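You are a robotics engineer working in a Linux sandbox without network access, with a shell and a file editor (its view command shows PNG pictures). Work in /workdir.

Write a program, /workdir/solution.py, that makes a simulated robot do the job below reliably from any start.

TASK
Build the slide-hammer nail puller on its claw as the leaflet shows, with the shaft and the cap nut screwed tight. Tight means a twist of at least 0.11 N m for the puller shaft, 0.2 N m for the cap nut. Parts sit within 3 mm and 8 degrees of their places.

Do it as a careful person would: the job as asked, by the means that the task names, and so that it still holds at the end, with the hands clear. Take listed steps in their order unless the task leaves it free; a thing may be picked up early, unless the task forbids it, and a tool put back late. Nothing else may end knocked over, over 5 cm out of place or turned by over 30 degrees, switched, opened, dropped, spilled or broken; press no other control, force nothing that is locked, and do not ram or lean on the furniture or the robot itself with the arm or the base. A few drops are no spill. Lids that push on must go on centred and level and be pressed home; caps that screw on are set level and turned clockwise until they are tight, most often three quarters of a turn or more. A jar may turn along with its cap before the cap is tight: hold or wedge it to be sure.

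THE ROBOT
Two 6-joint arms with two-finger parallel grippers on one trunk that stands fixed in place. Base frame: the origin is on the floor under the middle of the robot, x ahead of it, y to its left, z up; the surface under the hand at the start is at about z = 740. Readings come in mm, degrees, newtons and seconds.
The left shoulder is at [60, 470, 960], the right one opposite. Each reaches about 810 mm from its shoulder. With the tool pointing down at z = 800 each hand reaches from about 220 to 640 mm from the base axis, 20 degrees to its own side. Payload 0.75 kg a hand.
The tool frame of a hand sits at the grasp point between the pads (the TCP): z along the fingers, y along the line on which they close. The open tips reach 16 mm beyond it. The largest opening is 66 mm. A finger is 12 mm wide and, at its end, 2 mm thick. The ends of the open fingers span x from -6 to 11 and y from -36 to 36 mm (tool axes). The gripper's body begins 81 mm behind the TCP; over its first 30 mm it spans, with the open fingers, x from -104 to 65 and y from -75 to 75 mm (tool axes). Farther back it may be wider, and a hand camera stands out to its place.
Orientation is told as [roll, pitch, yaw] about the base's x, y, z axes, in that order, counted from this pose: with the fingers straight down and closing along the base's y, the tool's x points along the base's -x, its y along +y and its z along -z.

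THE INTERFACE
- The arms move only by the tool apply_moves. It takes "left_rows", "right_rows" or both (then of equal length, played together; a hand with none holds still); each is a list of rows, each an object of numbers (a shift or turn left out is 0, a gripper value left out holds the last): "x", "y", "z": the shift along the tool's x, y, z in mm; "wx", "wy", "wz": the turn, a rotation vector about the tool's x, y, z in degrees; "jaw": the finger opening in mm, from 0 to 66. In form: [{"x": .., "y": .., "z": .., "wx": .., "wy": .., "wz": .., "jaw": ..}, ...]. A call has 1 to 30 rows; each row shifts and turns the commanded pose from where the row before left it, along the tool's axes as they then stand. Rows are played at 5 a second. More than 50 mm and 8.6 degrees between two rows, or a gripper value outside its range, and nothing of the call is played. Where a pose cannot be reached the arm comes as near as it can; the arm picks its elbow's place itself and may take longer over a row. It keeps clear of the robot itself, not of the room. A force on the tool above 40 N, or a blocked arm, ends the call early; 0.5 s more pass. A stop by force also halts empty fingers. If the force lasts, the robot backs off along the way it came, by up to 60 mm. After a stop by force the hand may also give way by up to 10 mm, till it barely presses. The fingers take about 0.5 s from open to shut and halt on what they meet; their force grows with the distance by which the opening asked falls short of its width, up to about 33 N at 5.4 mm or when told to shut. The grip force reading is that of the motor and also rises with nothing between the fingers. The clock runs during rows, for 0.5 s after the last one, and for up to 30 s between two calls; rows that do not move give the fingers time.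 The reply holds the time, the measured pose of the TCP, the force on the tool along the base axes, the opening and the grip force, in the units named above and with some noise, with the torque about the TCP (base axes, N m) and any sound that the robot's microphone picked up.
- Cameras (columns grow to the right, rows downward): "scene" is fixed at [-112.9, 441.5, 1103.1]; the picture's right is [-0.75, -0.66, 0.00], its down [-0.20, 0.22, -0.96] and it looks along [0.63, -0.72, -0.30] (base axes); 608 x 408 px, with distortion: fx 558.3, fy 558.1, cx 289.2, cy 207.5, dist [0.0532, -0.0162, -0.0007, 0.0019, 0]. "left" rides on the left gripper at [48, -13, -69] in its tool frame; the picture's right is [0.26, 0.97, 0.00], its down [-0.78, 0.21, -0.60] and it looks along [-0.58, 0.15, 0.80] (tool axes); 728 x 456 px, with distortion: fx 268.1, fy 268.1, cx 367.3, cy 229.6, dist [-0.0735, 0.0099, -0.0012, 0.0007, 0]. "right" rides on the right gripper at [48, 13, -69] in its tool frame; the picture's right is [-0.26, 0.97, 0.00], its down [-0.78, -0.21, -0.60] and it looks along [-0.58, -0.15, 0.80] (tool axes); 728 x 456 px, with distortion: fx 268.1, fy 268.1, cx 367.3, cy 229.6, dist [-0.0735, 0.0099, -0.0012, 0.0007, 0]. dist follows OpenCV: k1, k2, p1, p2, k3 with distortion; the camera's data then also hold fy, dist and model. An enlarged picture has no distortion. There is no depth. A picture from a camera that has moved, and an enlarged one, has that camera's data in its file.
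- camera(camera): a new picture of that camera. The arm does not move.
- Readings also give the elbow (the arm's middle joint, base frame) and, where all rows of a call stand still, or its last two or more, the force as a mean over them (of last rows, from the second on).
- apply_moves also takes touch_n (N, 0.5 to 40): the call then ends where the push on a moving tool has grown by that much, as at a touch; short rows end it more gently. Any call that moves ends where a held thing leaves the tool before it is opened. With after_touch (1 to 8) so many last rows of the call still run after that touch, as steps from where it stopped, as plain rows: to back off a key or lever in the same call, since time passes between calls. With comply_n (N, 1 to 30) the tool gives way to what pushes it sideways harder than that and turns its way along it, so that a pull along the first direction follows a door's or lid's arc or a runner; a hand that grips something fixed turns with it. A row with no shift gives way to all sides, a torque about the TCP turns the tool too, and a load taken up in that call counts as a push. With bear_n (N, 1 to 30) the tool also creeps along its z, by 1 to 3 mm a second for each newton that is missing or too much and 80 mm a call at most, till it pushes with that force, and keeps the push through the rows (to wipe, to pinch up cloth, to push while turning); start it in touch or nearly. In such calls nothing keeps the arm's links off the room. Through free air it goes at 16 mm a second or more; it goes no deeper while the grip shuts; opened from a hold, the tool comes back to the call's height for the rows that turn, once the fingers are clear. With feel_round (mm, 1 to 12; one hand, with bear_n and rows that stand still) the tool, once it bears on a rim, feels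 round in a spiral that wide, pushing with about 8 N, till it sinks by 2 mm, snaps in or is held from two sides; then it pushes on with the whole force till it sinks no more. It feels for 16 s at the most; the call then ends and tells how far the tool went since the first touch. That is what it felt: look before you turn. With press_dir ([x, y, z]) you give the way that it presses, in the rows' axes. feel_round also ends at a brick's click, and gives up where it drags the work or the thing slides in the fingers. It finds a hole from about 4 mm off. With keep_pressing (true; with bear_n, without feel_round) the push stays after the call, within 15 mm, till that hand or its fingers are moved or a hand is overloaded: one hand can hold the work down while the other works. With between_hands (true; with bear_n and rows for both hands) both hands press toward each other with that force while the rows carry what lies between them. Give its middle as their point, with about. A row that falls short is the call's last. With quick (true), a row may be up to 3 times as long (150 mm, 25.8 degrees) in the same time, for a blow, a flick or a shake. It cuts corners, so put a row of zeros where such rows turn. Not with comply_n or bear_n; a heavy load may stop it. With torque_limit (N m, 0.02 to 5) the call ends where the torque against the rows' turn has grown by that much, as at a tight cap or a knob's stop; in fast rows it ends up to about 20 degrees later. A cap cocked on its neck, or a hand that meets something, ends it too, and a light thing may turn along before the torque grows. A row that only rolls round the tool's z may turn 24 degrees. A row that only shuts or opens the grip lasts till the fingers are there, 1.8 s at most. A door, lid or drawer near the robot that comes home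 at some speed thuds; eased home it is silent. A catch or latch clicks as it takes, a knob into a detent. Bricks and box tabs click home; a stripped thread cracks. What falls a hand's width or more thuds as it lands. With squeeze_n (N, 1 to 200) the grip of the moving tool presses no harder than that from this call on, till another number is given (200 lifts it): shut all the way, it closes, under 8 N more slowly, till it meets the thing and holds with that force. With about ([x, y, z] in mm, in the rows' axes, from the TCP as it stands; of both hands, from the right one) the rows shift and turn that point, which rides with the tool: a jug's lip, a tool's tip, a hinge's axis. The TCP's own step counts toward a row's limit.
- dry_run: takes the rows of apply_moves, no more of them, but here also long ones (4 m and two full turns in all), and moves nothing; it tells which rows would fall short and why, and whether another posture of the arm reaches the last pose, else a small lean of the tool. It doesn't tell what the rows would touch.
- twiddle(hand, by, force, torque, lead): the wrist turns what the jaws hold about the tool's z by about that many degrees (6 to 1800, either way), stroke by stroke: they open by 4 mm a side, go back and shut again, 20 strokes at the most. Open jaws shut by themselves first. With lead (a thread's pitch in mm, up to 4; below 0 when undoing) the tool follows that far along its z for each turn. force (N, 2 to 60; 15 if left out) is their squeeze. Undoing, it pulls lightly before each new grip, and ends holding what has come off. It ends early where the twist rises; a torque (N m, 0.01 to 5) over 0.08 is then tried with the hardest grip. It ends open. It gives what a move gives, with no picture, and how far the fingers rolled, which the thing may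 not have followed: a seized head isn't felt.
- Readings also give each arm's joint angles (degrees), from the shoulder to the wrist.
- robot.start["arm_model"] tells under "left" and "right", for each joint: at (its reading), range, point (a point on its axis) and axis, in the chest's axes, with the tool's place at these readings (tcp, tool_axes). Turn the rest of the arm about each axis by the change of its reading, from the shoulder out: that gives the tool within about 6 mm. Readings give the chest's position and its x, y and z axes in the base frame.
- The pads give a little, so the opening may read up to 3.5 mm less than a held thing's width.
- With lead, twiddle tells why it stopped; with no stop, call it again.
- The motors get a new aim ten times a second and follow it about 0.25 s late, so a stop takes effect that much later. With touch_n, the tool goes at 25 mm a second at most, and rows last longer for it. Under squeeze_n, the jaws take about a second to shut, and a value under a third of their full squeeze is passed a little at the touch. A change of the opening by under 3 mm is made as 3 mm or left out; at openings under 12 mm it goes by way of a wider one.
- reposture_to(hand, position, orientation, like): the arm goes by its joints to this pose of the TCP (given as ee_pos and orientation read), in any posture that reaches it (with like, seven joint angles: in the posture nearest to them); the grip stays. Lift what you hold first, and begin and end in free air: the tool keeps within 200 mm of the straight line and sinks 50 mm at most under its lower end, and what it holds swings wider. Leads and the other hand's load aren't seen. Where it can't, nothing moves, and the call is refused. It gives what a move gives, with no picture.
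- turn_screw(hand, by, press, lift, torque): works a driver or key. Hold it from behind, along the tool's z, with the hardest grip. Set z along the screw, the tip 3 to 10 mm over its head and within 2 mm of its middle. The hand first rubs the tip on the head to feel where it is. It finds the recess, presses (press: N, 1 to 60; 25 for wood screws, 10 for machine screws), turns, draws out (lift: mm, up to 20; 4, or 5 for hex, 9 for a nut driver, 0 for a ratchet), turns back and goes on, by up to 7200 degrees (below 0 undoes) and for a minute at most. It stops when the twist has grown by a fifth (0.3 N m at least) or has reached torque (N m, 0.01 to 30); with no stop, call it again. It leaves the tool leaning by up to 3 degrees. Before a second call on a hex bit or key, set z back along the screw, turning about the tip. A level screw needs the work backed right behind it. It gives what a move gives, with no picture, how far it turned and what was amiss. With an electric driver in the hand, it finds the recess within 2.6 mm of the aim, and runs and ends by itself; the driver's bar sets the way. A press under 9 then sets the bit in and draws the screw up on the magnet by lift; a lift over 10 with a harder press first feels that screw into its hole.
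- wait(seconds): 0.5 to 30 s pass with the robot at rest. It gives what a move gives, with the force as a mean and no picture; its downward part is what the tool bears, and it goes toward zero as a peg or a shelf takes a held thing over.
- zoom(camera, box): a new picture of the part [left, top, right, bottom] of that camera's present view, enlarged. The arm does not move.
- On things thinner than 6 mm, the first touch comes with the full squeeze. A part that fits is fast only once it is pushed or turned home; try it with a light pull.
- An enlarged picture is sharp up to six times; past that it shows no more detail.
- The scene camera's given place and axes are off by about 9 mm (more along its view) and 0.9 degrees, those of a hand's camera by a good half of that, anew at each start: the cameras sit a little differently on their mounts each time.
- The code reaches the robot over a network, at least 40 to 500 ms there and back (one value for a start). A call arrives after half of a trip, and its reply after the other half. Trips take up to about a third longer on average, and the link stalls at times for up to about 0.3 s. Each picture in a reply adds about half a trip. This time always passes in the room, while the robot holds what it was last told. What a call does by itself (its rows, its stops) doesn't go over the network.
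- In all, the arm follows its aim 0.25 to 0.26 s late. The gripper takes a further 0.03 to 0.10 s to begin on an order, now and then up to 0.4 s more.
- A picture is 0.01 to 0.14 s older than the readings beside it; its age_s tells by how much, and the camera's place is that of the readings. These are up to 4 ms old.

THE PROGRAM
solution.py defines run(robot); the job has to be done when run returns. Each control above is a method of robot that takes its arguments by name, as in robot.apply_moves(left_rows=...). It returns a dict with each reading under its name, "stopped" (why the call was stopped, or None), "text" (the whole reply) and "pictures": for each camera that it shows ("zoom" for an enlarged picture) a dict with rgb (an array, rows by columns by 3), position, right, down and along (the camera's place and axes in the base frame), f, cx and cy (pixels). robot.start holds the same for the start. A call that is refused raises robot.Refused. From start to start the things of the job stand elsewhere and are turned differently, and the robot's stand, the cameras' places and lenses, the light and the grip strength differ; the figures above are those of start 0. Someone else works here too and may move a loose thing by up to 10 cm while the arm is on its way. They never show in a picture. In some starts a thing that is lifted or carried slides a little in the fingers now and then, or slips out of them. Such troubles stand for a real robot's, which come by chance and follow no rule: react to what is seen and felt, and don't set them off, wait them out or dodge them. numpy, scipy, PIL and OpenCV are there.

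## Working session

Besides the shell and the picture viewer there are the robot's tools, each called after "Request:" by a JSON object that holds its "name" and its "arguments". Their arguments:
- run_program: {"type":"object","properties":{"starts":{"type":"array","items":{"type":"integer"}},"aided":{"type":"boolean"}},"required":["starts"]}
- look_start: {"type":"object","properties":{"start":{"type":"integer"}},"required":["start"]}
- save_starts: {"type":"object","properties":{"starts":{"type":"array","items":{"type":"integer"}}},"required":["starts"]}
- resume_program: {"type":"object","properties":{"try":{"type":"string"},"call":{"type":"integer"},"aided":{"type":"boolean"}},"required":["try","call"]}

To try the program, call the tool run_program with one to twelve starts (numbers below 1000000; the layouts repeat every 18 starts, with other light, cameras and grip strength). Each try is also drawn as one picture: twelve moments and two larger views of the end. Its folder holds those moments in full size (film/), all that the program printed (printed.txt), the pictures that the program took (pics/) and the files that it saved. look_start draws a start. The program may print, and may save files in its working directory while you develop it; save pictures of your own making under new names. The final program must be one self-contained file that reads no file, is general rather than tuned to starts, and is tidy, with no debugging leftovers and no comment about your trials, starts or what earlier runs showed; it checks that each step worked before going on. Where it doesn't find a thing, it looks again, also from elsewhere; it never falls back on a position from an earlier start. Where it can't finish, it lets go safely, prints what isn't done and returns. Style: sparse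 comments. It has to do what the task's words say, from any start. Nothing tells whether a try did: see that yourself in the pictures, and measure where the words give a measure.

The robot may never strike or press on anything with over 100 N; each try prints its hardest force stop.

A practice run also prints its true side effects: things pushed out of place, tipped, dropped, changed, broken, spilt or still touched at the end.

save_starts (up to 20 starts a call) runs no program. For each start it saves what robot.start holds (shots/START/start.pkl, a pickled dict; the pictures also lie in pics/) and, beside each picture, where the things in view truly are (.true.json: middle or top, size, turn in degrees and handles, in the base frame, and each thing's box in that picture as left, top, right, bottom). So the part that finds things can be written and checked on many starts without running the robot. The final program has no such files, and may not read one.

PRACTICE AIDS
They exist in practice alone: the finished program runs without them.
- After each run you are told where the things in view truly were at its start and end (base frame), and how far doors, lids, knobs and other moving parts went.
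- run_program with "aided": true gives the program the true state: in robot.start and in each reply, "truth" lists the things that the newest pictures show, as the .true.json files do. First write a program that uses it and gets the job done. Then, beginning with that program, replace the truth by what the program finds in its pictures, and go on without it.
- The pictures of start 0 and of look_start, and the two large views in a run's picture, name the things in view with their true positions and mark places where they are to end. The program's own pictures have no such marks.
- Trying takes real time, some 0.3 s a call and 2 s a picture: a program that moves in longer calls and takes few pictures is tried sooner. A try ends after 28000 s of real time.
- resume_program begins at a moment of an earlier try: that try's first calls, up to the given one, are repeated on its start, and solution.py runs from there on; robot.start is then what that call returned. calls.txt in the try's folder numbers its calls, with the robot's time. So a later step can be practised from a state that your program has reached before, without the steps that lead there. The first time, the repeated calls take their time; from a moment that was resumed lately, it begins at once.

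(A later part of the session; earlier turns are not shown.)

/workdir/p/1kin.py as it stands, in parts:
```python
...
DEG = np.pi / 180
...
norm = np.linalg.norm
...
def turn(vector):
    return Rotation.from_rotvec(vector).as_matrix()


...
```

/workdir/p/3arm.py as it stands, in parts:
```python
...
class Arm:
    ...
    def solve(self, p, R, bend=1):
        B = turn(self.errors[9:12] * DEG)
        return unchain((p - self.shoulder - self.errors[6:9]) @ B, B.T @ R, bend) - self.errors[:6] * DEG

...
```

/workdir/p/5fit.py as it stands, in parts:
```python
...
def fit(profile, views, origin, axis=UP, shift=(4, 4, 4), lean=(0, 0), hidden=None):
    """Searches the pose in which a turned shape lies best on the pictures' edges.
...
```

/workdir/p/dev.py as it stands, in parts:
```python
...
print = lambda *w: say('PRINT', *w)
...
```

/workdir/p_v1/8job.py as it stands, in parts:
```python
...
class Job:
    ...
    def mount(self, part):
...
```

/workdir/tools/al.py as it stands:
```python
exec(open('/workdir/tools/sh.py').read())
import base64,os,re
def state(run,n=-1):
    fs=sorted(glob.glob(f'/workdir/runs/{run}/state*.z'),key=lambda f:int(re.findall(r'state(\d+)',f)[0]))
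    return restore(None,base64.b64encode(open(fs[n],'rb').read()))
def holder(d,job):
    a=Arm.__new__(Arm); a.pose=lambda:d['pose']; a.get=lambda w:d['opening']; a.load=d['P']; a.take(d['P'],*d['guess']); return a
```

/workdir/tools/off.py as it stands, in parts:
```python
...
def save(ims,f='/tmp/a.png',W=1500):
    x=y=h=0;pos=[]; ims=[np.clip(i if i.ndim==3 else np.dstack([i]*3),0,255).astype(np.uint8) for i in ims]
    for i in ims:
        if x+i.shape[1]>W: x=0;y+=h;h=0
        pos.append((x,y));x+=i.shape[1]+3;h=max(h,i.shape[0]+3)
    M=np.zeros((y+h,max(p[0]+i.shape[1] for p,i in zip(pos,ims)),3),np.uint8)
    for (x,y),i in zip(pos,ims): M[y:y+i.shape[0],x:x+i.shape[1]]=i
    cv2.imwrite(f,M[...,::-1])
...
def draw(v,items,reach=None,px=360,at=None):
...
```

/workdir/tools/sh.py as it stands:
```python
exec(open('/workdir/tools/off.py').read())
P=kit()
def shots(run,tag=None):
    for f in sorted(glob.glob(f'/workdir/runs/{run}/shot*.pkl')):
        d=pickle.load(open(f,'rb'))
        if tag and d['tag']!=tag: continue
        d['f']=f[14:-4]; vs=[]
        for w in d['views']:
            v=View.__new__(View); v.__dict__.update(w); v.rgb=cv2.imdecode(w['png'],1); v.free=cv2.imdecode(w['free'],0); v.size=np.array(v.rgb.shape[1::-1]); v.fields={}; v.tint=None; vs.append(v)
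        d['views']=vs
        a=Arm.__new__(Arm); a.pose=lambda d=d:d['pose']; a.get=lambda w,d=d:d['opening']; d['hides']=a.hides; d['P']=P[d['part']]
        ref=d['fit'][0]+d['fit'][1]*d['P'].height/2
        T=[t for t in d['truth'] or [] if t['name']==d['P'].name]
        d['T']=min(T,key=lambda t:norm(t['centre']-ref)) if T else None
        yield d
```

```bash
cd /workdir; grep -v ' way ' runs/027_start46/log.txt | awk '$1>=400' | cut -c1-260 | grep -v 'stroke\|friction' | head -120
```

```text
 [ 2.1 -0.3 -0.1 -2.6  4.  -2.5  0.4  1.9  0.3 -0.1 -0.   0.2  3.7  2.3 -6.1  0.2  0.1 -0.2] 
 [ 1.4 -0.3 -0.9 -0.1 -1.8 -1.  -0.4 -1.9 -0.3 -0.   0.2  0.1  6.3  6.7 -7.2  0.2 -0.  -0.2]
425 seated 7 puller shaft share 0.48 moved [ 0.8 -3.4 -0. ] lean [-0.  0. -0.]
425 sighted puller shaft 0.48 0.23 3.64
444 seated 8 puller shaft share 0.44 moved [-1.8  4.   5.1] lean [-0. -0. -0.]
444 sighted puller shaft 0.44 0.33 5.09
444 PRINT Trying again: the puller shaft is not down in its place.
461 seated 9 puller shaft share 0.47 moved [-1.9  4.2  5.2] lean [-0.  0. -0.]
461 sighted puller shaft 0.47 0.27 5.21
466 flip right [ 19.5  27.3 107.8 -22.4 -12.  -12.8] [ 550.6 -299.4  814.8]
471 reach puller shaft right -1 65 114.13 -25.87 [ -2.2  -3.5 -10.7]
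633 flip right [ 24.6  28.  107.1 -23.9  12.  -13. ] [ 568.8 -202.4  867. ]
640 reach puller shaft right 1 50 134.13 69.13 [ -2.9  -3.2 -10.7]
674 seated 10 puller shaft share 0.61 moved [ 0.3 -1.3  0.2] lean [ 0. -0.  0.]
674 sighted puller shaft 0.61 0.27 1.32
674 STATE 360 anvil ring
687 confirm 11 anvil ring share 0.56 moved [-0.6 -0.7  0.2] lean [-0. -0. -0.]
695 picked anvil ring left F [ 1.2 -1.2  0.8] T [0.0, -0.07, -0.02] o 28.5  [('anvil rin', [253.0, 85.0, 745.0], 91.0, 0, [740.0, 749.0])]
697 mount anvil ring left 336.0 [ -0.  -0. -11. -11. -26.] 1 29.3
701 left arm stopped stopped in row 9 (left hand): the held thing left the tool; the commanded pose is now the measured one [298.7  57.5 803.3]
701 PRINT Trying again: the anvil ring slipped out of the fingers.
713 search 12 anvil ring share 0 moved None lean [0. 0. 0.]
713 spots [('anvil r', [289.0, 69.0], 0.76)]
724 resting [0.41, 0.37, 0.19, 0.16, 0.15, 0.12, 0.2, 0.15, 0.17, 0.13, 0.2, 0.16, 0.17, 0.12]
733 resting 13 anvil ring share 0.41 moved None lean [-0. -0. -0.]
744 resting [0.2, 0.23, 0.28, 0.23, 0.25, 0.22, 0.23, 0.21, 0.21, 0.2, 0.2, 0.15, 0.21, 0.17]
752 resting 14 anvil ring share 0.28 moved None lean [ 56.1  11.6 -57.3]
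762 resting [0.19, 0.2, 0.2, 0.17, 0.16, 0.15, 0.18, 0.13, 0.18, 0.11, 0.2, 0.14, 0.15, 0.15]
771 resting 15 anvil ring share 0.2 moved None lean [-19.7  53.8 -57.3]
783 search 16 anvil ring share 0 moved None lean [0. 0. 0.]
783 spots []
793 resting [0.11, 0.14, 0.17, 0.15, 0.12, 0.13, 0.12, 0.11, 0.11, 0.12, 0.14, 0.07, 0.15, 0.15]
801 resting 17 anvil ring share 0.17 moved None lean [ 56.8  -7.3 -57.3]
813 resting [0.19, 0.24, 0.21, 0.16, 0.17, 0.17, 0.15, 0.16, 0.22, 0.21, 0.18, 0.14, 0.21, 0.17]
822 resting 18 anvil ring share 0.24 moved None lean [10.5 -4.  -1.1]
839 search 19 anvil ring share 0 moved None lean [0. 0. 0.]
839 spots []
849 resting [0.13, 0.13, 0.17, 0.12, 0.16, 0.12, 0.09, 0.06, 0.11, 0.1, 0.13, 0.1, 0.14, 0.09]
857 resting 20 anvil ring share 0.17 moved None lean [ 57.3   1.6 -57.3]
866 resting [0.13, 0.09, 0.26, 0.28, 0.15, 0.15, 0.12, 0.07, 0.14, 0.11, 0.13, 0.1, 0.16, 0.22]
875 resting 21 anvil ring share 0.28 moved None lean [ 57.2  -3.4 -57.6]
880 resting [0.11, 0.06, 0.12, 0.13, 0.1, 0.06, 0.1, 0.07, 0.09, 0.07, 0.09, 0.08, 0.11, 0.07]
890 resting 22 anvil ring share 0.13 moved None lean [ 57.1   0.9 -61.7]
908 search 23 anvil ring share 0 moved None lean [0. 0. 0.]
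908 spots []
920 resting [0.15, 0.17, 0.15, 0.15, 0.16, 0.14, 0.18, 0.12, 0.16, 0.13, 0.15, 0.13, 0.14, 0.12]
929 resting 24 anvil ring share 0.18 moved None lean [ 17.2  54.6 -57.3]
945 resting [0.1, 0.12, 0.18, 0.24, 0.18, 0.1, 0.17, 0.1, 0.16, 0.12, 0.14, 0.13, 0.19, 0.14]
953 resting 25 anvil ring share 0.24 moved None lean [ 52.    6.5 -34.1]
968 resting [0.13, 0.14, 0.16, 0.16, 0.18, 0.14, 0.18, 0.22, 0.16, 0.22, 0.16, 0.24, 0.16, 0.13]
977 resting 26 anvil ring share 0.24 moved None lean [-14.4  55.  -49.9]
987 search 27 anvil ring share 0 moved None lean [0. 0. 0.]
987 spots []
998 resting [0.16, 0.14, 0.14, 0.17, 0.16, 0.16, 0.12, 0.08, 0.17, 0.13, 0.16, 0.13, 0.16, 0.14]
1005 resting 28 anvil ring share 0.17 moved None lean [-15.9  55.  -57.3]
1019 resting [0.18, 0.17, 0.26, 0.23, 0.17, 0.15, 0.15, 0.13, 0.21, 0.2, 0.2, 0.16, 0.15, 0.15]
1028 resting 29 anvil ring share 0.26 moved None lean [ 57.3  -1.  -57.3]
1042 resting [0.08, 0.06, 0.1, 0.05, 0.08, 0.05, 0.09, 0.06, 0.1, 0.11, 0.09, 0.07, 0.08, 0.03]
1052 resting 30 anvil ring share 0.11 moved None lean [ -1.5  57.  -63.2]
1071 search 31 anvil ring share 0 moved None lean [0. 0. 0.]
1071 spots []
1082 resting [0.19, 0.15, 0.21, 0.18, 0.19, 0.22, 0.16, 0.15, 0.21, 0.17, 0.19, 0.18, 0.17, 0.15]
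1092 resting 32 anvil ring share 0.22 moved None lean [ 52.7   8.5 -36.5]
1106 resting [0.12, 0.16, 0.17, 0.21, 0.19, 0.13, 0.11, 0.14, 0.1, 0.1, 0.12, 0.13, 0.17, 0.12]
1115 resting 33 anvil ring share 0.21 moved None lean [ 56.8   1.5 -49.6]
1131 resting [0.1, 0.12, 0.2, 0.19, 0.22, 0.17, 0.13, 0.11, 0.13, 0.1, 0.11, 0.1, 0.2, 0.17]
1140 resting 34 anvil ring share 0.22 moved None lean [ 56.5   9.8 -57.3]
1157 search 35 anvil ring share 0 moved None lean [0. 0. 0.]
1157 spots []
1165 resting [0.09, 0.05, 0.07, 0.05, 0.06, 0.04, 0.08, 0.04, 0.1, 0.13, 0.08, 0.07, 0.07, 0.03]
1173 resting 36 anvil ring share 0.13 moved None lean [ -1.7  55.3 -72.1]
1181 resting [0.12, 0.14, 0.13, 0.15, 0.1, 0.14, 0.15, 0.21, 0.15, 0.2, 0.14, 0.18, 0.1, 0.1]
1190 resting 37 anvil ring share 0.21 moved None lean [ 15.1  55.2 -61. ]
1207 search 38 anvil ring share 0 moved None lean [0. 0. 0.]
1207 spots []
1217 right arm stopped right hand out of reach, approached as far as the arm can [ 195.2 -477.5  921.2]
1217 OFF right [-15.6   9.5  -0.7   7.1 -11.8 -18.9] [ 47.9 -64.9 161.6 -32.4  81.2  85.1] ['right hand out of reach, approached as far as the arm can', "right joints allow a turn about the tool's z of"]
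1218 right arm stopped right hand out of reach, approached as far as the arm can [ 194.8 -477.5  921. ]
1218 OFF right [-15.5   9.5  -0.7   7.1 -11.7 -18.8] [ 47.9 -64.9 161.6 -32.4  81.2  85.1] ['right hand out of reach, approached as far as the arm can', "right joints allow a turn about the tool's z of"]
1219 right arm stopped right hand out of reach, approached as far as the arm can [ 194.7 -477.6  920.9]
1219 OFF right [-15.5   9.5  -0.6   7.1 -11.7 -18.9] [ 47.9 -64.9 161.6 -32.4  81.2  85.1] ['right hand out of reach, approached as far as the arm can', "right joints allow a turn about the tool's z of"]
1221 right arm stopped right hand out of reach, approached as far as the arm can [ 194.6 -477.7  920.7]
1221 OFF right [-15.5   9.5  -0.6   7.1 -11.6 -18.8] [ 47.9 -64.9 161.6 -32.4  81.2  85.1] ['right hand out of reach, approached as far as the arm can', "right joints allow a turn about the tool's z of"]
1221 resting [0.19, 0.17, 0.2, 0.17, 0.17, 0.17, 0.19, 0.15, 0.24, 0.16, 0.18, 0.16, 0.19, 0.17]
1227 resting 39 anvil ring share 0.24 moved None lean [  7.6  56.8 -57.3]
1240 search 40 anvil ring share 0 moved None lean [0. 0. 0.]
1240 spots []
1247 resting [0.15, 0.17, 0.19, 0.17, 0.17, 0.17, 0.15, 0.12, 0.26, 0.23, 0.15, 0.13, 0.16, 0.16]
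1255 resting 41 anvil ring share 0.26 moved None lean [ -1.9  57.3 -57.3]
1266 resting [0.12, 0.12, 0.13, 0.25, 0.14, 0.22, 0.12, 0.11, 0.1, 0.2, 0.14, 0.16, 0.14, 0.12]
1274 resting 42 anvil ring share 0.25 moved None lean [ 52.3   2.5 -34. ]
1282 resting [0.14, 0.1, 0.12, 0.08, 0.13, 0.09, 0.12, 0.11, 0.16, 0.16, 0.16, 0.14, 0.12, 0.07]
1291 resting 43 anvil ring share 0.16 moved None lean [ -8.   56.7 -57.3]
1307 search 44 anvil ring share 0 moved None lean [0. 0. 0.]
1307 spots [('anvil r', [289.0, 69.0], 0.87)]
1319 resting [0.41, 0.37, 0.2, 0.16, 0.16, 0.12, 0.2, 0.15, 0.17, 0.14, 0.19, 0.15, 0.17, 0.12]
1327 resting 45 anvil ring share 0.41 moved None lean [ 0.  0. -0.]
1338 resting [0.19, 0.25, 0.28, 0.25, 0.26, 0.22, 0.21, 0.19, 0.21, 0.18, 0.18, 0.15, 0.22, 0.2]
1346 resting 46 anvil ring share 0.28 moved None lean [ 56.   12.3 -57.3]
1355 resting [0.13, 0.14, 0.17, 0.16, 0.18, 0.15, 0.18, 0.23, 0.15, 0.23, 0.16, 0.24, 0.16, 0.11]
1363 resting 47 anvil ring share 0.24 moved None lean [-14.3  55.  -50.1]
1376 search 48 anvil ring share 0 moved None lean [0. 0. 0.]
1376 spots []
1387 resting [0.18, 0.2, 0.19, 0.19, 0.18, 0.16, 0.17, 0.15, 0.21, 0.18, 0.19, 0.18, 0.18, 0.18]
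1396 resting 49 anvil ring share 0.21 moved None lean [  3.9  57.2 -57.3]
1405 resting [0.12, 0.1, 0.19, 0.22, 0.17, 0.14, 0.14, 0.19, 0.12, 0.16, 0.12, 0.19, 0.17, 0.17]
1413 resting 50 anvil ring share 0.22 moved None lean [ 53.7   0.6 -37.3]
1429 search 51 anvil ring share 0 moved None lean [0. 0. 0.]
1429 spots []
1442 resting [0.14, 0.11, 0.18, 0.18, 0.17, 0.19, 0.17, 0.15, 0.22, 0.21, 0.18, 0.25, 0.19, 0.14]
1450 resting 52 anvil ring share 0.25 moved None lean [-34.8  41.2 -38.1]
1462 resting [0.13, 0.09, 0.13, 0.22, 0.14, 0.2, 0.09, 0.09, 0.09, 0.07, 0.09, 0.05, 0.12, 0.13]
1471 resting 53 anvil ring share 0.22 moved None lean [ 54.2   1.2 -38.8]
1480 resting [0.12, 0.11, 0.18, 0.24, 0.16, 0.12, 0.11, 0.06, 0.1, 0.07, 0.13, 0.12, 0.19, 0.15]
1488 resting 54 anvil ring share 0.24 moved None lean [ 52.5   0.2 -34.3]
1505 search 55 anvil ring share 0 moved None lean [0. 0. 0.]
1505 spots []
1514 resting [0.12, 0.12, 0.12, 0.14, 0.13, 0.12, 0.2, 0.2, 0.19, 0.2, 0.14, 0.17, 0.11, 0.09]
1522 resting 56 anvil ring share 0.2 moved None lean [ 19.   54.  -57.3]
1536 resting [0.14, 0.15, 0.19, 0.15, 0.19, 0.14, 0.12, 0.1, 0.18, 0.16, 0.15, 0.19, 0.2, 0.15]
```

```bash
cd /workdir; cat tools/off.py; cat > /tmp/r.py <<'E'
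exec(open('/workdir/tools/sh.py').read())
rows=[]
for run in sorted(glob.glob('/workdir/runs/02[2-7]_start*')):
    for d in shots(run.split('/')[-1],'resting'):
        T=d['T']; o,a,s=d['fit']; mid=o+a*d['P'].height/2
        err=None if T is None else norm(np.array(T['centre'])-mid)
        rows.append((s,d['f'],d['P'].name,len(d['views']),None if err is None else round(err,1)))
rows.sort(reverse=True)
for r in rows[:70]: print(round(r[0],2),*r[1:])
E
python /tmp/r.py
```

```text
import glob,json,time,sys,pickle
exec(''.join(open(f).read() for f in sorted(glob.glob('/workdir/p/[0-9]*.py'))+['/workdir/p/dev.py']))
del print; say=print
def truth(k):
    T={}
    for f in glob.glob(f'/workdir/shots/{k%18}/pics/*.true.json'):
        d=json.load(open(f))
        for t in (d if isinstance(d,list) else d.get('things',d)): T[(t['name'],tuple(t.get('centre',t.get('middle'))))]=1
    return [(n,np.array(c)) for n,c in sorted(T)]
class Rb: pass
def load(k,cal=True):
    f=sorted(glob.glob(f'/workdir/runs/*_start{k}/survey.pkl'))[-1]; start,out=pickle.load(open(f,'rb')); rb=Rb(); rb.start=start
    arms=[Arm(rb,h) for h in('left','right')]; A={a.name:a for a in arms}; views=[]
    for h,r,pic in out: A[h].reply=r; A[h].note_mount(View(pic))
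    for h,r,pic in out: A[h].reply=r; views.append(A[h].adopt(View(pic)))
    for a in arms: a.free=mask_fingers([v for v in views if v.arm is a])
    for v in views: v.free=v.arm.free
    c=f'/tmp/cal{k}.pkl'
    if cal=='new' or not glob.glob(c):
        X=calibrate(arms,views); pickle.dump(([a.errors for a in arms],[(v.p,v.R) for v in views],X),open(c,'wb'))
    E,PR,arms[0].X=pickle.load(open(c,'rb'))
    for a,e in zip(arms,E): a.errors=e
    for v,(p,R) in zip(views,PR): v.p,v.R=p,R
    return arms,views
def save(ims,f='/tmp/a.png',W=1500):
    x=y=h=0;pos=[]; ims=[np.clip(i if i.ndim==3 else np.dstack([i]*3),0,255).astype(np.uint8) for i in ims]
    for i in ims:
        if x+i.shape[1]>W: x=0;y+=h;h=0
        pos.append((x,y));x+=i.shape[1]+3;h=max(h,i.shape[0]+3)
    M=np.zeros((y+h,max(p[0]+i.shape[1] for p,i in zip(pos,ims)),3),np.uint8)
    for (x,y),i in zip(pos,ims): M[y:y+i.shape[0],x:x+i.shape[1]]=i
    cv2.imwrite(f,M[...,::-1])
ALL=[0,1,3,5,7,9,11,13,15,16]

def draw(v,items,reach=None,px=360,at=None):
    im=v.rgb; x0=y0=0; sc=1
    if reach:
        c=v.project(at); d=reach*v.focal[0]/norm(at-v.p); sc=px/(2*d); x0,y0=c-d
        im=cv2.warpAffine(im,np.array([[sc,0,-x0*sc],[0,sc,-y0*sc]]),(px,px),flags=cv2.INTER_CUBIC)
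    im=np.ascontiguousarray((255*(im/255.)**.7).astype(np.uint8))
    for (prof,o,a),col in zip(items,[(0,255,0),(255,0,255),(0,200,255)]):
        R=frame(a); X,T,w=outline(prof,(v.p-o)@R)
        for u in (v.project(o+X@R.T)-[x0,y0])*sc: cv2.circle(im,(int(u[0]*16),int(u[1]*16)),12,col,-1,cv2.LINE_AA,4)
    return im
0.68 027_start38/shot42 cap nut 3 3.1
0.66 027_start36/shot30 leather grip 3 3.8
0.65 025_start23/shot04 rubber buffer 3 3.1
0.65 027_start42/shot45 leather grip 3 5.7
0.64 025_start27/shot129 cap nut 3 10.6
0.63 025_start27/shot77 cap nut 3 2.9
0.63 027_start36/shot18 sliding weight 3 3.6
0.62 025_start27/shot88 cap nut 3 3.3
0.6 025_start27/shot55 cap nut 3 3.3
0.58 025_start27/shot66 cap nut 3 3.3
0.58 025_start27/shot44 cap nut 3 2.7
0.57 027_start27/shot42 cap nut 3 2.9
0.57 027_start48/shot41 cap nut 3 2.4
0.57 025_start27/shot110 cap nut 3 3.2
0.57 027_start27/shot39 cap nut 3 4.0
0.56 027_start42/shot30 stop collar 3 6.2
0.56 027_start48/shot37 cap nut 3 1.5
0.55 027_start42/shot02 anvil ring 3 5.9
0.55 025_start20/shot14 sliding weight 3 2.2
0.54 027_start34/shot28 stop collar 3 7.4
0.54 027_start27/shot14 sliding weight 3 4.9
0.54 025_start27/shot99 cap nut 3 3.3
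0.53 025_start19/shot31 leather grip 3 4.4
0.53 027_start44/shot31 leather grip 3 4.6
0.53 027_start32/shot43 cap nut 3 2.8
0.52 027_start34/shot22 sliding weight 3 6.7
0.52 025_start29/shot09 anvil ring 3 3.5
0.51 027_start36/shot04 stop collar 3 4.2
0.51 027_start34/shot11 rubber buffer 3 7.7
0.51 025_start31/shot20 brass ferrule 3 1.8
0.5 027_start21/shot53 cap nut 3 4.0
0.48 025_start28/shot35 leather grip 3 12.4
0.41 027_start46/shot45 anvil ring 3 4.3
0.41 027_start46/shot13 anvil ring 3 3.8
0.3 025_start27/shot120 cap nut 3 349.1
0.3 027_start46/shot68 anvil ring 3 522.1
0.28 027_start46/shot21 anvil ring 3 129.1
0.28 027_start46/shot46 anvil ring 3 258.0
0.28 027_start46/shot14 anvil ring 3 258.4
0.26 027_start46/shot41 anvil ring 3 589.3
0.26 027_start46/shot29 anvil ring 3 370.1
0.25 027_start46/shot42 anvil ring 3 403.4
0.25 027_start46/shot59 anvil ring 3 282.9
0.25 025_start27/shot119 cap nut 3 457.2
0.25 027_start46/shot52 anvil ring 3 503.6
0.24 027_start46/shot25 anvil ring 3 373.8
0.24 027_start46/shot18 anvil ring 3 194.4
0.24 027_start46/shot47 anvil ring 3 333.3
0.24 027_start46/shot39 anvil ring 2 589.4
0.24 025_start27/shot118 cap nut 3 452.9
0.24 027_start46/shot26 anvil ring 3 333.5
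0.24 025_start27/shot123 cap nut 3 482.1
0.24 027_start46/shot54 anvil ring 3 422.6
0.23 025_start32/shot48 brass ferrule 3 9.0
0.23 025_start27/shot126 cap nut 3 447.1
0.22 027_start46/shot69 anvil ring 3 478.5
0.22 027_start46/shot53 anvil ring 3 399.4
0.22 027_start46/shot50 anvil ring 3 327.2
0.22 027_start46/shot32 anvil ring 3 479.5
0.22 027_start46/shot65 anvil ring 3 474.6
0.22 027_start46/shot34 anvil ring 3 469.7
0.21 027_start46/shot37 anvil ring 3 461.1
0.21 027_start46/shot33 anvil ring 3 322.9
0.21 027_start46/shot49 anvil ring 3 212.5
0.2 027_start46/shot70 anvil ring 3 446.4
0.2 027_start46/shot56 anvil ring 3 468.5
0.2 027_start46/shot15 anvil ring 3 206.9
0.2 027_start46/shot57 anvil ring 3 425.7
0.19 027_start46/shot72 anvil ring 3 373.6
0.19 027_start46/shot63 anvil ring 3 466.3
```

```bash
cd /workdir; cat > /tmp/r.py <<'E'
exec(open('/workdir/tools/sh.py').read())
ims=[]
for run,n in (('027_start46','shot13'),('025_start32','shot48')):
    for d in shots(run,'resting'):
        if d['f'].endswith(n):
            o,a,s=d['fit']; print(d['T'],o,a)
            for v in d['views']: ims.append(draw(v,[(d['P'].profile,o,a)],40,480,o+a*d['P'].height/2))
save(ims)
E
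python /tmp/r.py; grep -v ' way ' runs/025_start32/log.txt | grep -n -A12 'resting 48' | cut -c1-200
```

```text
{'name': 'anvil ring', 'centre': [290.0, 65.0, 744.0], 'size': [30.0, 30.0, 9.0], 'yaw': 105.0, 'tilt': 0, 'foot_top_z': [740.0, 749.0]} [288.8  68.6 740.1] [-0. -0.  1.]
{'name': 'brass ferrule', 'centre': [560.0, -4.0, 744.0], 'size': [26.0, 26.0, 9.0], 'yaw': -117.0, 'tilt': 0, 'foot_top_z': [740.0, 749.0]} [556.2   3.3 743.5] [ 0. -0.  1.]
156:1235 resting 48 brass ferrule share 0.23 moved None lean [-0.6  1.   0. ]
157-1245 search 49 brass ferrule share 0 moved None lean [-1.8  1.8  0.1]
158-1245 spots []
159-1245 PRINT Stopped: the brass ferrule is nowhere to be seen. Not done: brass ferrule, leather grip, white spacer, leather grip, brass ferrule, cap nut
160-1249 FINAL [('bras', 560, -4, 744, 0), ('whit', 573, -279, 744, 0), ('leat', 436, 77, 749, 0), ('leat', 364, -222, 749, 0), ('cap ', 405, 15, 750, 0), ('anvi', 450, -98, 796, 0), ('rubb', 450, -98
161-1249 END
```

View /tmp/a.png

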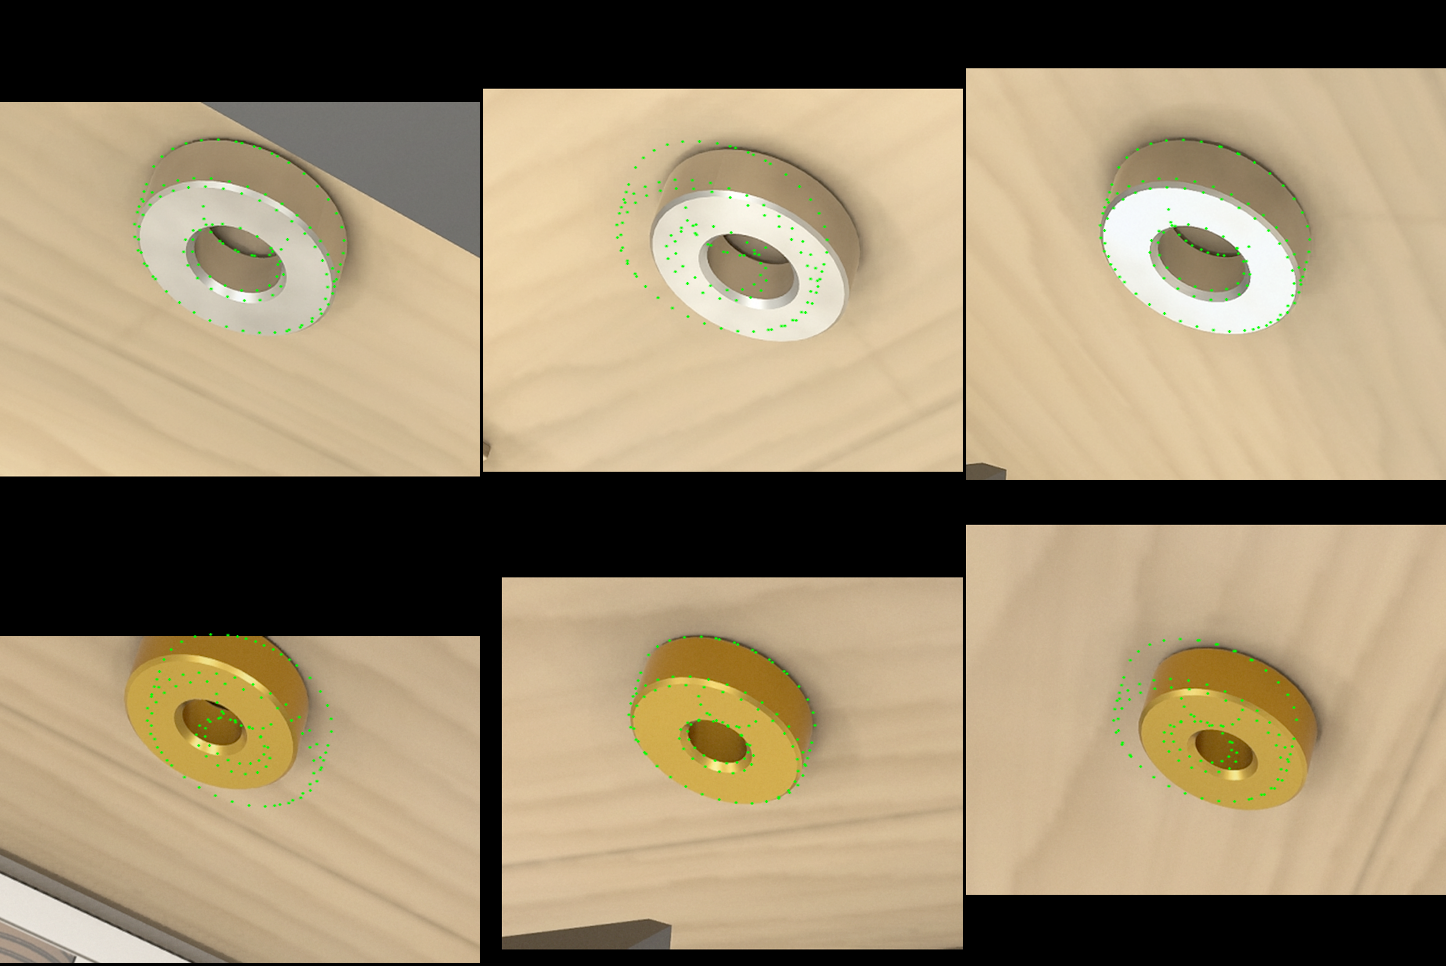

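```bash
cd /workdir; grep -v ' way ' runs/025_start32/log.txt | awk '$1>=1000' | cut -c1-220 | head -60; cat > /tmp/r.py <<'E'
exec(open('/workdir/tools/sh.py').read())
for run in sorted(glob.glob('/workdir/runs/02[5-7]_start*')):
    for d in shots(run.split('/')[-1],'resting'):
        T=d['T']; o,a,s=d['fit']; P_=d['P']; mid=o+a*P_.height/2
        err=norm(np.array(T['centre'])-mid) if T else 999
        if err>20 and s<0.235: continue
        sp=(6,6,0.5) if abs(a[2])>0.7 else (6,0.5,6)
        fs=[fit(P_.profile,[v],o,a,sp) for v in d['views']]
        print(d['f'],P_.name,round(err,1),round(s,2),[round(float(f[2]),2) for f in fs],round(np.mean([f[2] for f in fs]),2),[round(float(norm(f[0]-o)),1) for f in fs])
E
python /tmp/r.py
```

```text
 [  0.3   0.   -0.2   0.2   1.8   2.3  -0.   -0.8  -0.1   0.1   0.1   0.    7.3  -1.7 -14.8  -0.4   0.3   0.2] 
 [ 0.5  0.   0.3 -0.6 -0.9  0.9  0.   0.8  0.1 -0.  -0.1  0.  -1.3  4.2 -1.4  0.2 -0.2 -0. ]
1001 search 32 brass ferrule share 0 moved None lean [-1.8  1.8  0.1]
1001 spots []
1013 search 33 brass ferrule share 0 moved None lean [-1.8  1.8  0.1]
1013 spots []
1031 search 34 brass ferrule share 0 moved None lean [-1.8  1.8  0.1]
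1031 spots []
1043 search 35 brass ferrule share 0 moved None lean [-1.8  1.8  0.1]
1043 spots []
1063 search 36 brass ferrule share 0 moved None lean [-1.8  1.8  0.1]
1063 spots []
1076 search 37 brass ferrule share 0 moved None lean [-1.8  1.8  0.1]
1076 spots []
1093 search 38 brass ferrule share 0 moved None lean [-1.8  1.8  0.1]
1093 spots []
1109 search 39 brass ferrule share 0 moved None lean [-1.8  1.8  0.1]
1109 spots []
1124 search 40 brass ferrule share 0 moved None lean [-1.8  1.8  0.1]
1124 spots []
1135 search 41 brass ferrule share 0 moved None lean [-1.8  1.8  0.1]
1135 spots []
1147 search 42 brass ferrule share 0 moved None lean [-1.8  1.8  0.1]
1147 spots []
1164 search 43 brass ferrule share 0 moved None lean [-1.8  1.8  0.1]
1164 spots []
1175 search 44 brass ferrule share 0 moved None lean [-1.8  1.8  0.1]
1175 spots []
1192 search 45 brass ferrule share 0 moved None lean [-1.8  1.8  0.1]
1192 spots []
1204 search 46 brass ferrule share 0 moved None lean [-1.8  1.8  0.1]
1204 spots []
1219 search 47 brass ferrule share 0 moved None lean [-1.8  1.8  0.1]
1219 spots []
1229 resting [0.18, 0.23, 0.18, 0.15, 0.19, 0.14, 0.19, 0.17, 0.22, 0.19, 0.21, 0.17, 0.17, 0.16]
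1235 resting 48 brass ferrule share 0.23 moved None lean [-0.6  1.   0. ]
1245 search 49 brass ferrule share 0 moved None lean [-1.8  1.8  0.1]
1245 spots []
1245 PRINT Stopped: the brass ferrule is nowhere to be seen. Not done: brass ferrule, leather grip, white spacer, leather grip, brass ferrule, cap nut
1249 FINAL [('bras', 560, -4, 744, 0), ('whit', 573, -279, 744, 0), ('leat', 436, 77, 749, 0), ('leat', 364, -222, 749, 0), ('cap ', 405, 15, 750, 0), ('anvi', 450, -98, 796, 0), ('rubb', 450, -98, 806, 0), ('slid', 450,
1249 END
025_start19/shot31 leather grip 4.4 0.53 [0.67, 0.65, 0.64] 0.65 [0.4, 0.2, 1.3]
025_start20/shot14 sliding weight 2.2 0.55 [0.6, 0.58, 0.68] 0.62 [0.6, 0.9, 0.5]
025_start23/shot04 rubber buffer 3.1 0.65 [0.72, 0.67, 0.69] 0.69 [0.4, 0.3, 0.2]
025_start27/shot110 cap nut 3.2 0.57 [0.7, 0.7, 0.69] 0.7 [0.5, 0.5, 1.3]
025_start27/shot118 cap nut 452.9 0.24 [0.32, 0.24, 0.23] 0.27 [1.9, 0.4, 7.8]
025_start27/shot119 cap nut 457.2 0.25 [0.22, 0.26, 0.27] 0.25 [2.6, 5.3, 0.9]
025_start27/shot120 cap nut 349.1 0.3 [0.22, 0.42, 0.42] 0.35 [1.8, 0.2, 0.2]
025_start27/shot123 cap nut 482.1 0.24 [0.39, 0.26, 0.21] 0.29 [1.0, 5.6, 7.3]
025_start27/shot129 cap nut 10.6 0.64 [0.72, 0.71, 0.7] 0.71 [0.7, 0.2, 0.5]
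025_start27/shot44 cap nut 2.7 0.58 [0.68, 0.7, 0.68] 0.69 [0.6, 0.5, 1.1]
025_start27/shot55 cap nut 3.3 0.6 [0.69, 0.71, 0.67] 0.69 [0.8, 0.8, 0.8]
025_start27/shot66 cap nut 3.3 0.58 [0.69, 0.72, 0.67] 0.69 [0.7, 0.4, 1.0]
025_start27/shot77 cap nut 2.9 0.63 [0.69, 0.7, 0.68] 0.69 [0.4, 0.7, 1.0]
025_start27/shot88 cap nut 3.3 0.62 [0.69, 0.71, 0.68] 0.69 [0.6, 0.6, 0.9]
025_start27/shot99 cap nut 3.3 0.54 [0.69, 0.7, 0.69] 0.69 [1.1, 0.7, 1.2]
025_start28/shot35 leather grip 12.4 0.48 [0.66, 0.66, 0.68] 0.66 [0.4, 1.4, 0.4]
025_start29/shot09 anvil ring 3.5 0.52 [0.56, 0.58, 0.63] 0.59 [0.3, 0.5, 0.7]
025_start31/shot20 brass ferrule 1.8 0.51 [0.65, 0.55, 0.71] 0.64 [0.2, 0.2, 1.2]
025_start32/shot48 brass ferrule 9.0 0.23 [0.61, 0.59, 0.59] 0.6 [4.1, 0.5, 3.5]
027_start21/shot53 cap nut 4.0 0.5 [0.61, 0.65, 0.62] 0.63 [0.7, 0.8, 1.3]
027_start27/shot14 sliding weight 4.9 0.54 [0.67, 0.63, 0.58] 0.63 [0.3, 1.2, 0.6]
027_start27/shot39 cap nut 4.0 0.57 [0.69, 0.69, 0.66] 0.68 [0.8, 0.5, 1.1]
027_start27/shot42 cap nut 2.9 0.57 [0.7, 0.7, 0.72] 0.71 [0.5, 1.1, 0.4]
027_start32/shot43 cap nut 2.8 0.53 [0.65, 0.61, 0.63] 0.63 [0.6, 0.8, 0.5]
027_start34/shot11 rubber buffer 7.7 0.51 [0.7, 0.71, 0.67] 0.7 [0.3, 0.5, 1.6]
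027_start34/shot22 sliding weight 6.7 0.52 [0.6, 0.57, 0.54] 0.57 [0.3, 0.2, 1.0]
027_start34/shot28 stop collar 7.4 0.54 [0.58, 0.56, 0.55] 0.56 [0.3, 0.3, 0.5]
027_start36/shot04 stop collar 4.2 0.51 [0.59, 0.6, 0.61] 0.6 [0.7, 0.3, 0.8]
027_start36/shot18 sliding weight 3.6 0.63 [0.63, 0.63, 0.66] 0.64 [0.6, 0.4, 0.3]
027_start36/shot30 leather grip 3.8 0.66 [0.68, 0.66, 0.7] 0.68 [0.2, 0.4, 0.2]
027_start38/shot42 cap nut 3.1 0.68 [0.71, 0.69, 0.7] 0.7 [0.7, 0.3, 0.3]
027_start42/shot02 anvil ring 5.9 0.55 [0.6, 0.55, 0.58] 0.58 [0.2, 0.3, 0.3]
027_start42/shot30 stop collar 6.2 0.56 [0.61, 0.58, 0.59] 0.59 [0.3, 0.3, 0.1]
027_start42/shot45 leather grip 5.7 0.65 [0.68, 0.69, 0.72] 0.7 [0.3, 0.2, 0.4]
027_start44/shot31 leather grip 4.6 0.53 [0.68, 0.66, 0.71] 0.68 [0.1, 0.3, 1.0]
027_start46/shot13 anvil ring 3.8 0.41 [0.59, 0.65, 0.66] 0.63 [0.5, 4.9, 0.3]
027_start46/shot14 anvil ring 258.4 0.28 [0.35, 0.28, 0.31] 0.31 [0.1, 4.3, 6.7]
027_start46/shot18 anvil ring 194.4 0.24 [0.36, 0.33, 0.33] 0.34 [0.4, 3.1, 2.1]
027_start46/shot21 anvil ring 129.1 0.28 [0.45, 0.44, 0.13] 0.34 [0.5, 0.9, 0.3]
027_start46/shot25 anvil ring 373.8 0.24 [0.36, 0.22, 0.32] 0.3 [1.9, 7.3, 2.7]
027_start46/shot26 anvil ring 333.5 0.24 [0.57, 0.22, 0.14] 0.31 [0.7, 0.3, 0.5]
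027_start46/shot29 anvil ring 370.1 0.26 [0.29, 0.3, 0.31] 0.3 [1.0, 0.8, 6.7]
027_start46/shot39 anvil ring 589.4 0.24 [0.23, 0.31] 0.27 [3.9, 4.6]
027_start46/shot41 anvil ring 589.3 0.26 [0.16, 0.32, 0.31] 0.26 [0.2, 0.1, 0.2]
027_start46/shot42 anvil ring 403.4 0.25 [0.4, 0.23, 0.33] 0.32 [3.4, 0.9, 5.8]
027_start46/shot45 anvil ring 4.3 0.41 [0.66, 0.66, 0.6] 0.64 [0.5, 4.9, 0.2]
027_start46/shot46 anvil ring 258.0 0.28 [0.3, 0.27, 0.34] 0.3 [2.1, 0.3, 5.1]
027_start46/shot47 anvil ring 333.3 0.24 [0.15, 0.22, 0.58] 0.32 [0.4, 0.3, 0.8]
027_start46/shot52 anvil ring 503.6 0.25 [0.5, 0.23, 0.21] 0.31 [7.1, 1.0, 3.2]
027_start46/shot54 anvil ring 422.6 0.24 [0.3, 0.24, 0.34] 0.3 [1.2, 0.0, 0.2]
027_start46/shot59 anvil ring 282.9 0.25 [0.36, 0.36, 0.08] 0.27 [0.2, 0.6, 6.0]
027_start46/shot68 anvil ring 522.1 0.3 [0.19, 0.45, 0.47] 0.37 [5.3, 5.5, 6.5]
027_start48/shot37 cap nut 1.5 0.56 [0.63, 0.6, 0.63] 0.62 [0.3, 0.7, 0.9]
027_start48/shot41 cap nut 2.4 0.57 [0.67, 0.57, 0.58] 0.61 [0.3, 0.4, 0.6]
```

```bash
cd /workdir; cat > /tmp/r.py <<'E'
exec(open('/workdir/tools/al.py').read())
job=state('027_start46')
for d in shots('027_start46','resting'):
    if d['f'].endswith('shot13'):
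        for v in d['views']:
            a=[x for x in job.arms if x.name==v.arm][0]
            R=v.R@turn(a.mount[3:]).T@turn(a.errors[15:]*DEG).T; p=v.p-R@(a.mount[:3]+a.errors[12:15])
            print(v.arm,p,a.solve(p,R)/DEG)
print(job.arms[0].limits/DEG, job.arms[1].limits/DEG)
E
python /tmp/r.py; grep -h 'out of reach' runs/02[3-7]*/log.txt | cut -c1-200; grep -h OFF runs/02[3-7]*/log.txt | cut -c1-140
```

```text
left [139.2  66.9 910.1] [ -95.6   23.3   93.9   33.5   74.7 -121. ]
left [236.5 213.9 907.1] [-61.6 -16.2 145.6  18.8  15.7 -20.5]
left [379.5 139.9 877.4] [-35.2  26.1  95.6 -34.3  58.  108.8]
[[-175.  175.]
 [-104.   70.]
 [   2.  178.]
 [-175.  175.]
 [-105.  126.]
 [-175.  175.]] [[-175.  175.]
 [-104.   70.]
 [   2.  178.]
 [-175.  175.]
 [-105.  126.]
 [-175.  175.]]
1217 right arm stopped right hand out of reach, approached as far as the arm can [ 195.2 -477.5  921.2]
1217 OFF right [-15.6   9.5  -0.7   7.1 -11.8 -18.9] [ 47.9 -64.9 161.6 -32.4  81.2  85.1] ['right hand out of reach, approached as far as the arm can', "right joints allow a turn about the tool's z o
1218 right arm stopped right hand out of reach, approached as far as the arm can [ 194.8 -477.5  921. ]
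1218 OFF right [-15.5   9.5  -0.7   7.1 -11.7 -18.8] [ 47.9 -64.9 161.6 -32.4  81.2  85.1] ['right hand out of reach, approached as far as the arm can', "right joints allow a turn about the tool's z o
1219 right arm stopped right hand out of reach, approached as far as the arm can [ 194.7 -477.6  920.9]
1219 OFF right [-15.5   9.5  -0.6   7.1 -11.7 -18.9] [ 47.9 -64.9 161.6 -32.4  81.2  85.1] ['right hand out of reach, approached as far as the arm can', "right joints allow a turn about the tool's z o
1221 right arm stopped right hand out of reach, approached as far as the arm can [ 194.6 -477.7  920.7]
1221 OFF right [-15.5   9.5  -0.6   7.1 -11.6 -18.8] [ 47.9 -64.9 161.6 -32.4  81.2  85.1] ['right hand out of reach, approached as far as the arm can', "right joints allow a turn about the tool's z o
1588 left arm stopped left hand out of reach, approached as far as the arm can [177.5 429.7 908.1]
1217 OFF right [-15.6   9.5  -0.7   7.1 -11.8 -18.9] [ 47.9 -64.9 161.6 -32.4  81.2  85.1] ['right hand out of reach, approached as far as t
1218 OFF right [-15.5   9.5  -0.7   7.1 -11.7 -18.8] [ 47.9 -64.9 161.6 -32.4  81.2  85.1] ['right hand out of reach, approached as far as t
1219 OFF right [-15.5   9.5  -0.6   7.1 -11.7 -18.9] [ 47.9 -64.9 161.6 -32.4  81.2  85.1] ['right hand out of reach, approached as far as t
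1221 OFF right [-15.5   9.5  -0.6   7.1 -11.6 -18.8] [ 47.9 -64.9 161.6 -32.4  81.2  85.1] ['right hand out of reach, approached as far as t
1588 OFF left [ 1.4 -0.8  0.6  0.4 -0.3  1.4] [ -46.5  -15.5  144.6   16.4   76.7 -157.6] ['right_joint angles', "left joints allow a turn a
```

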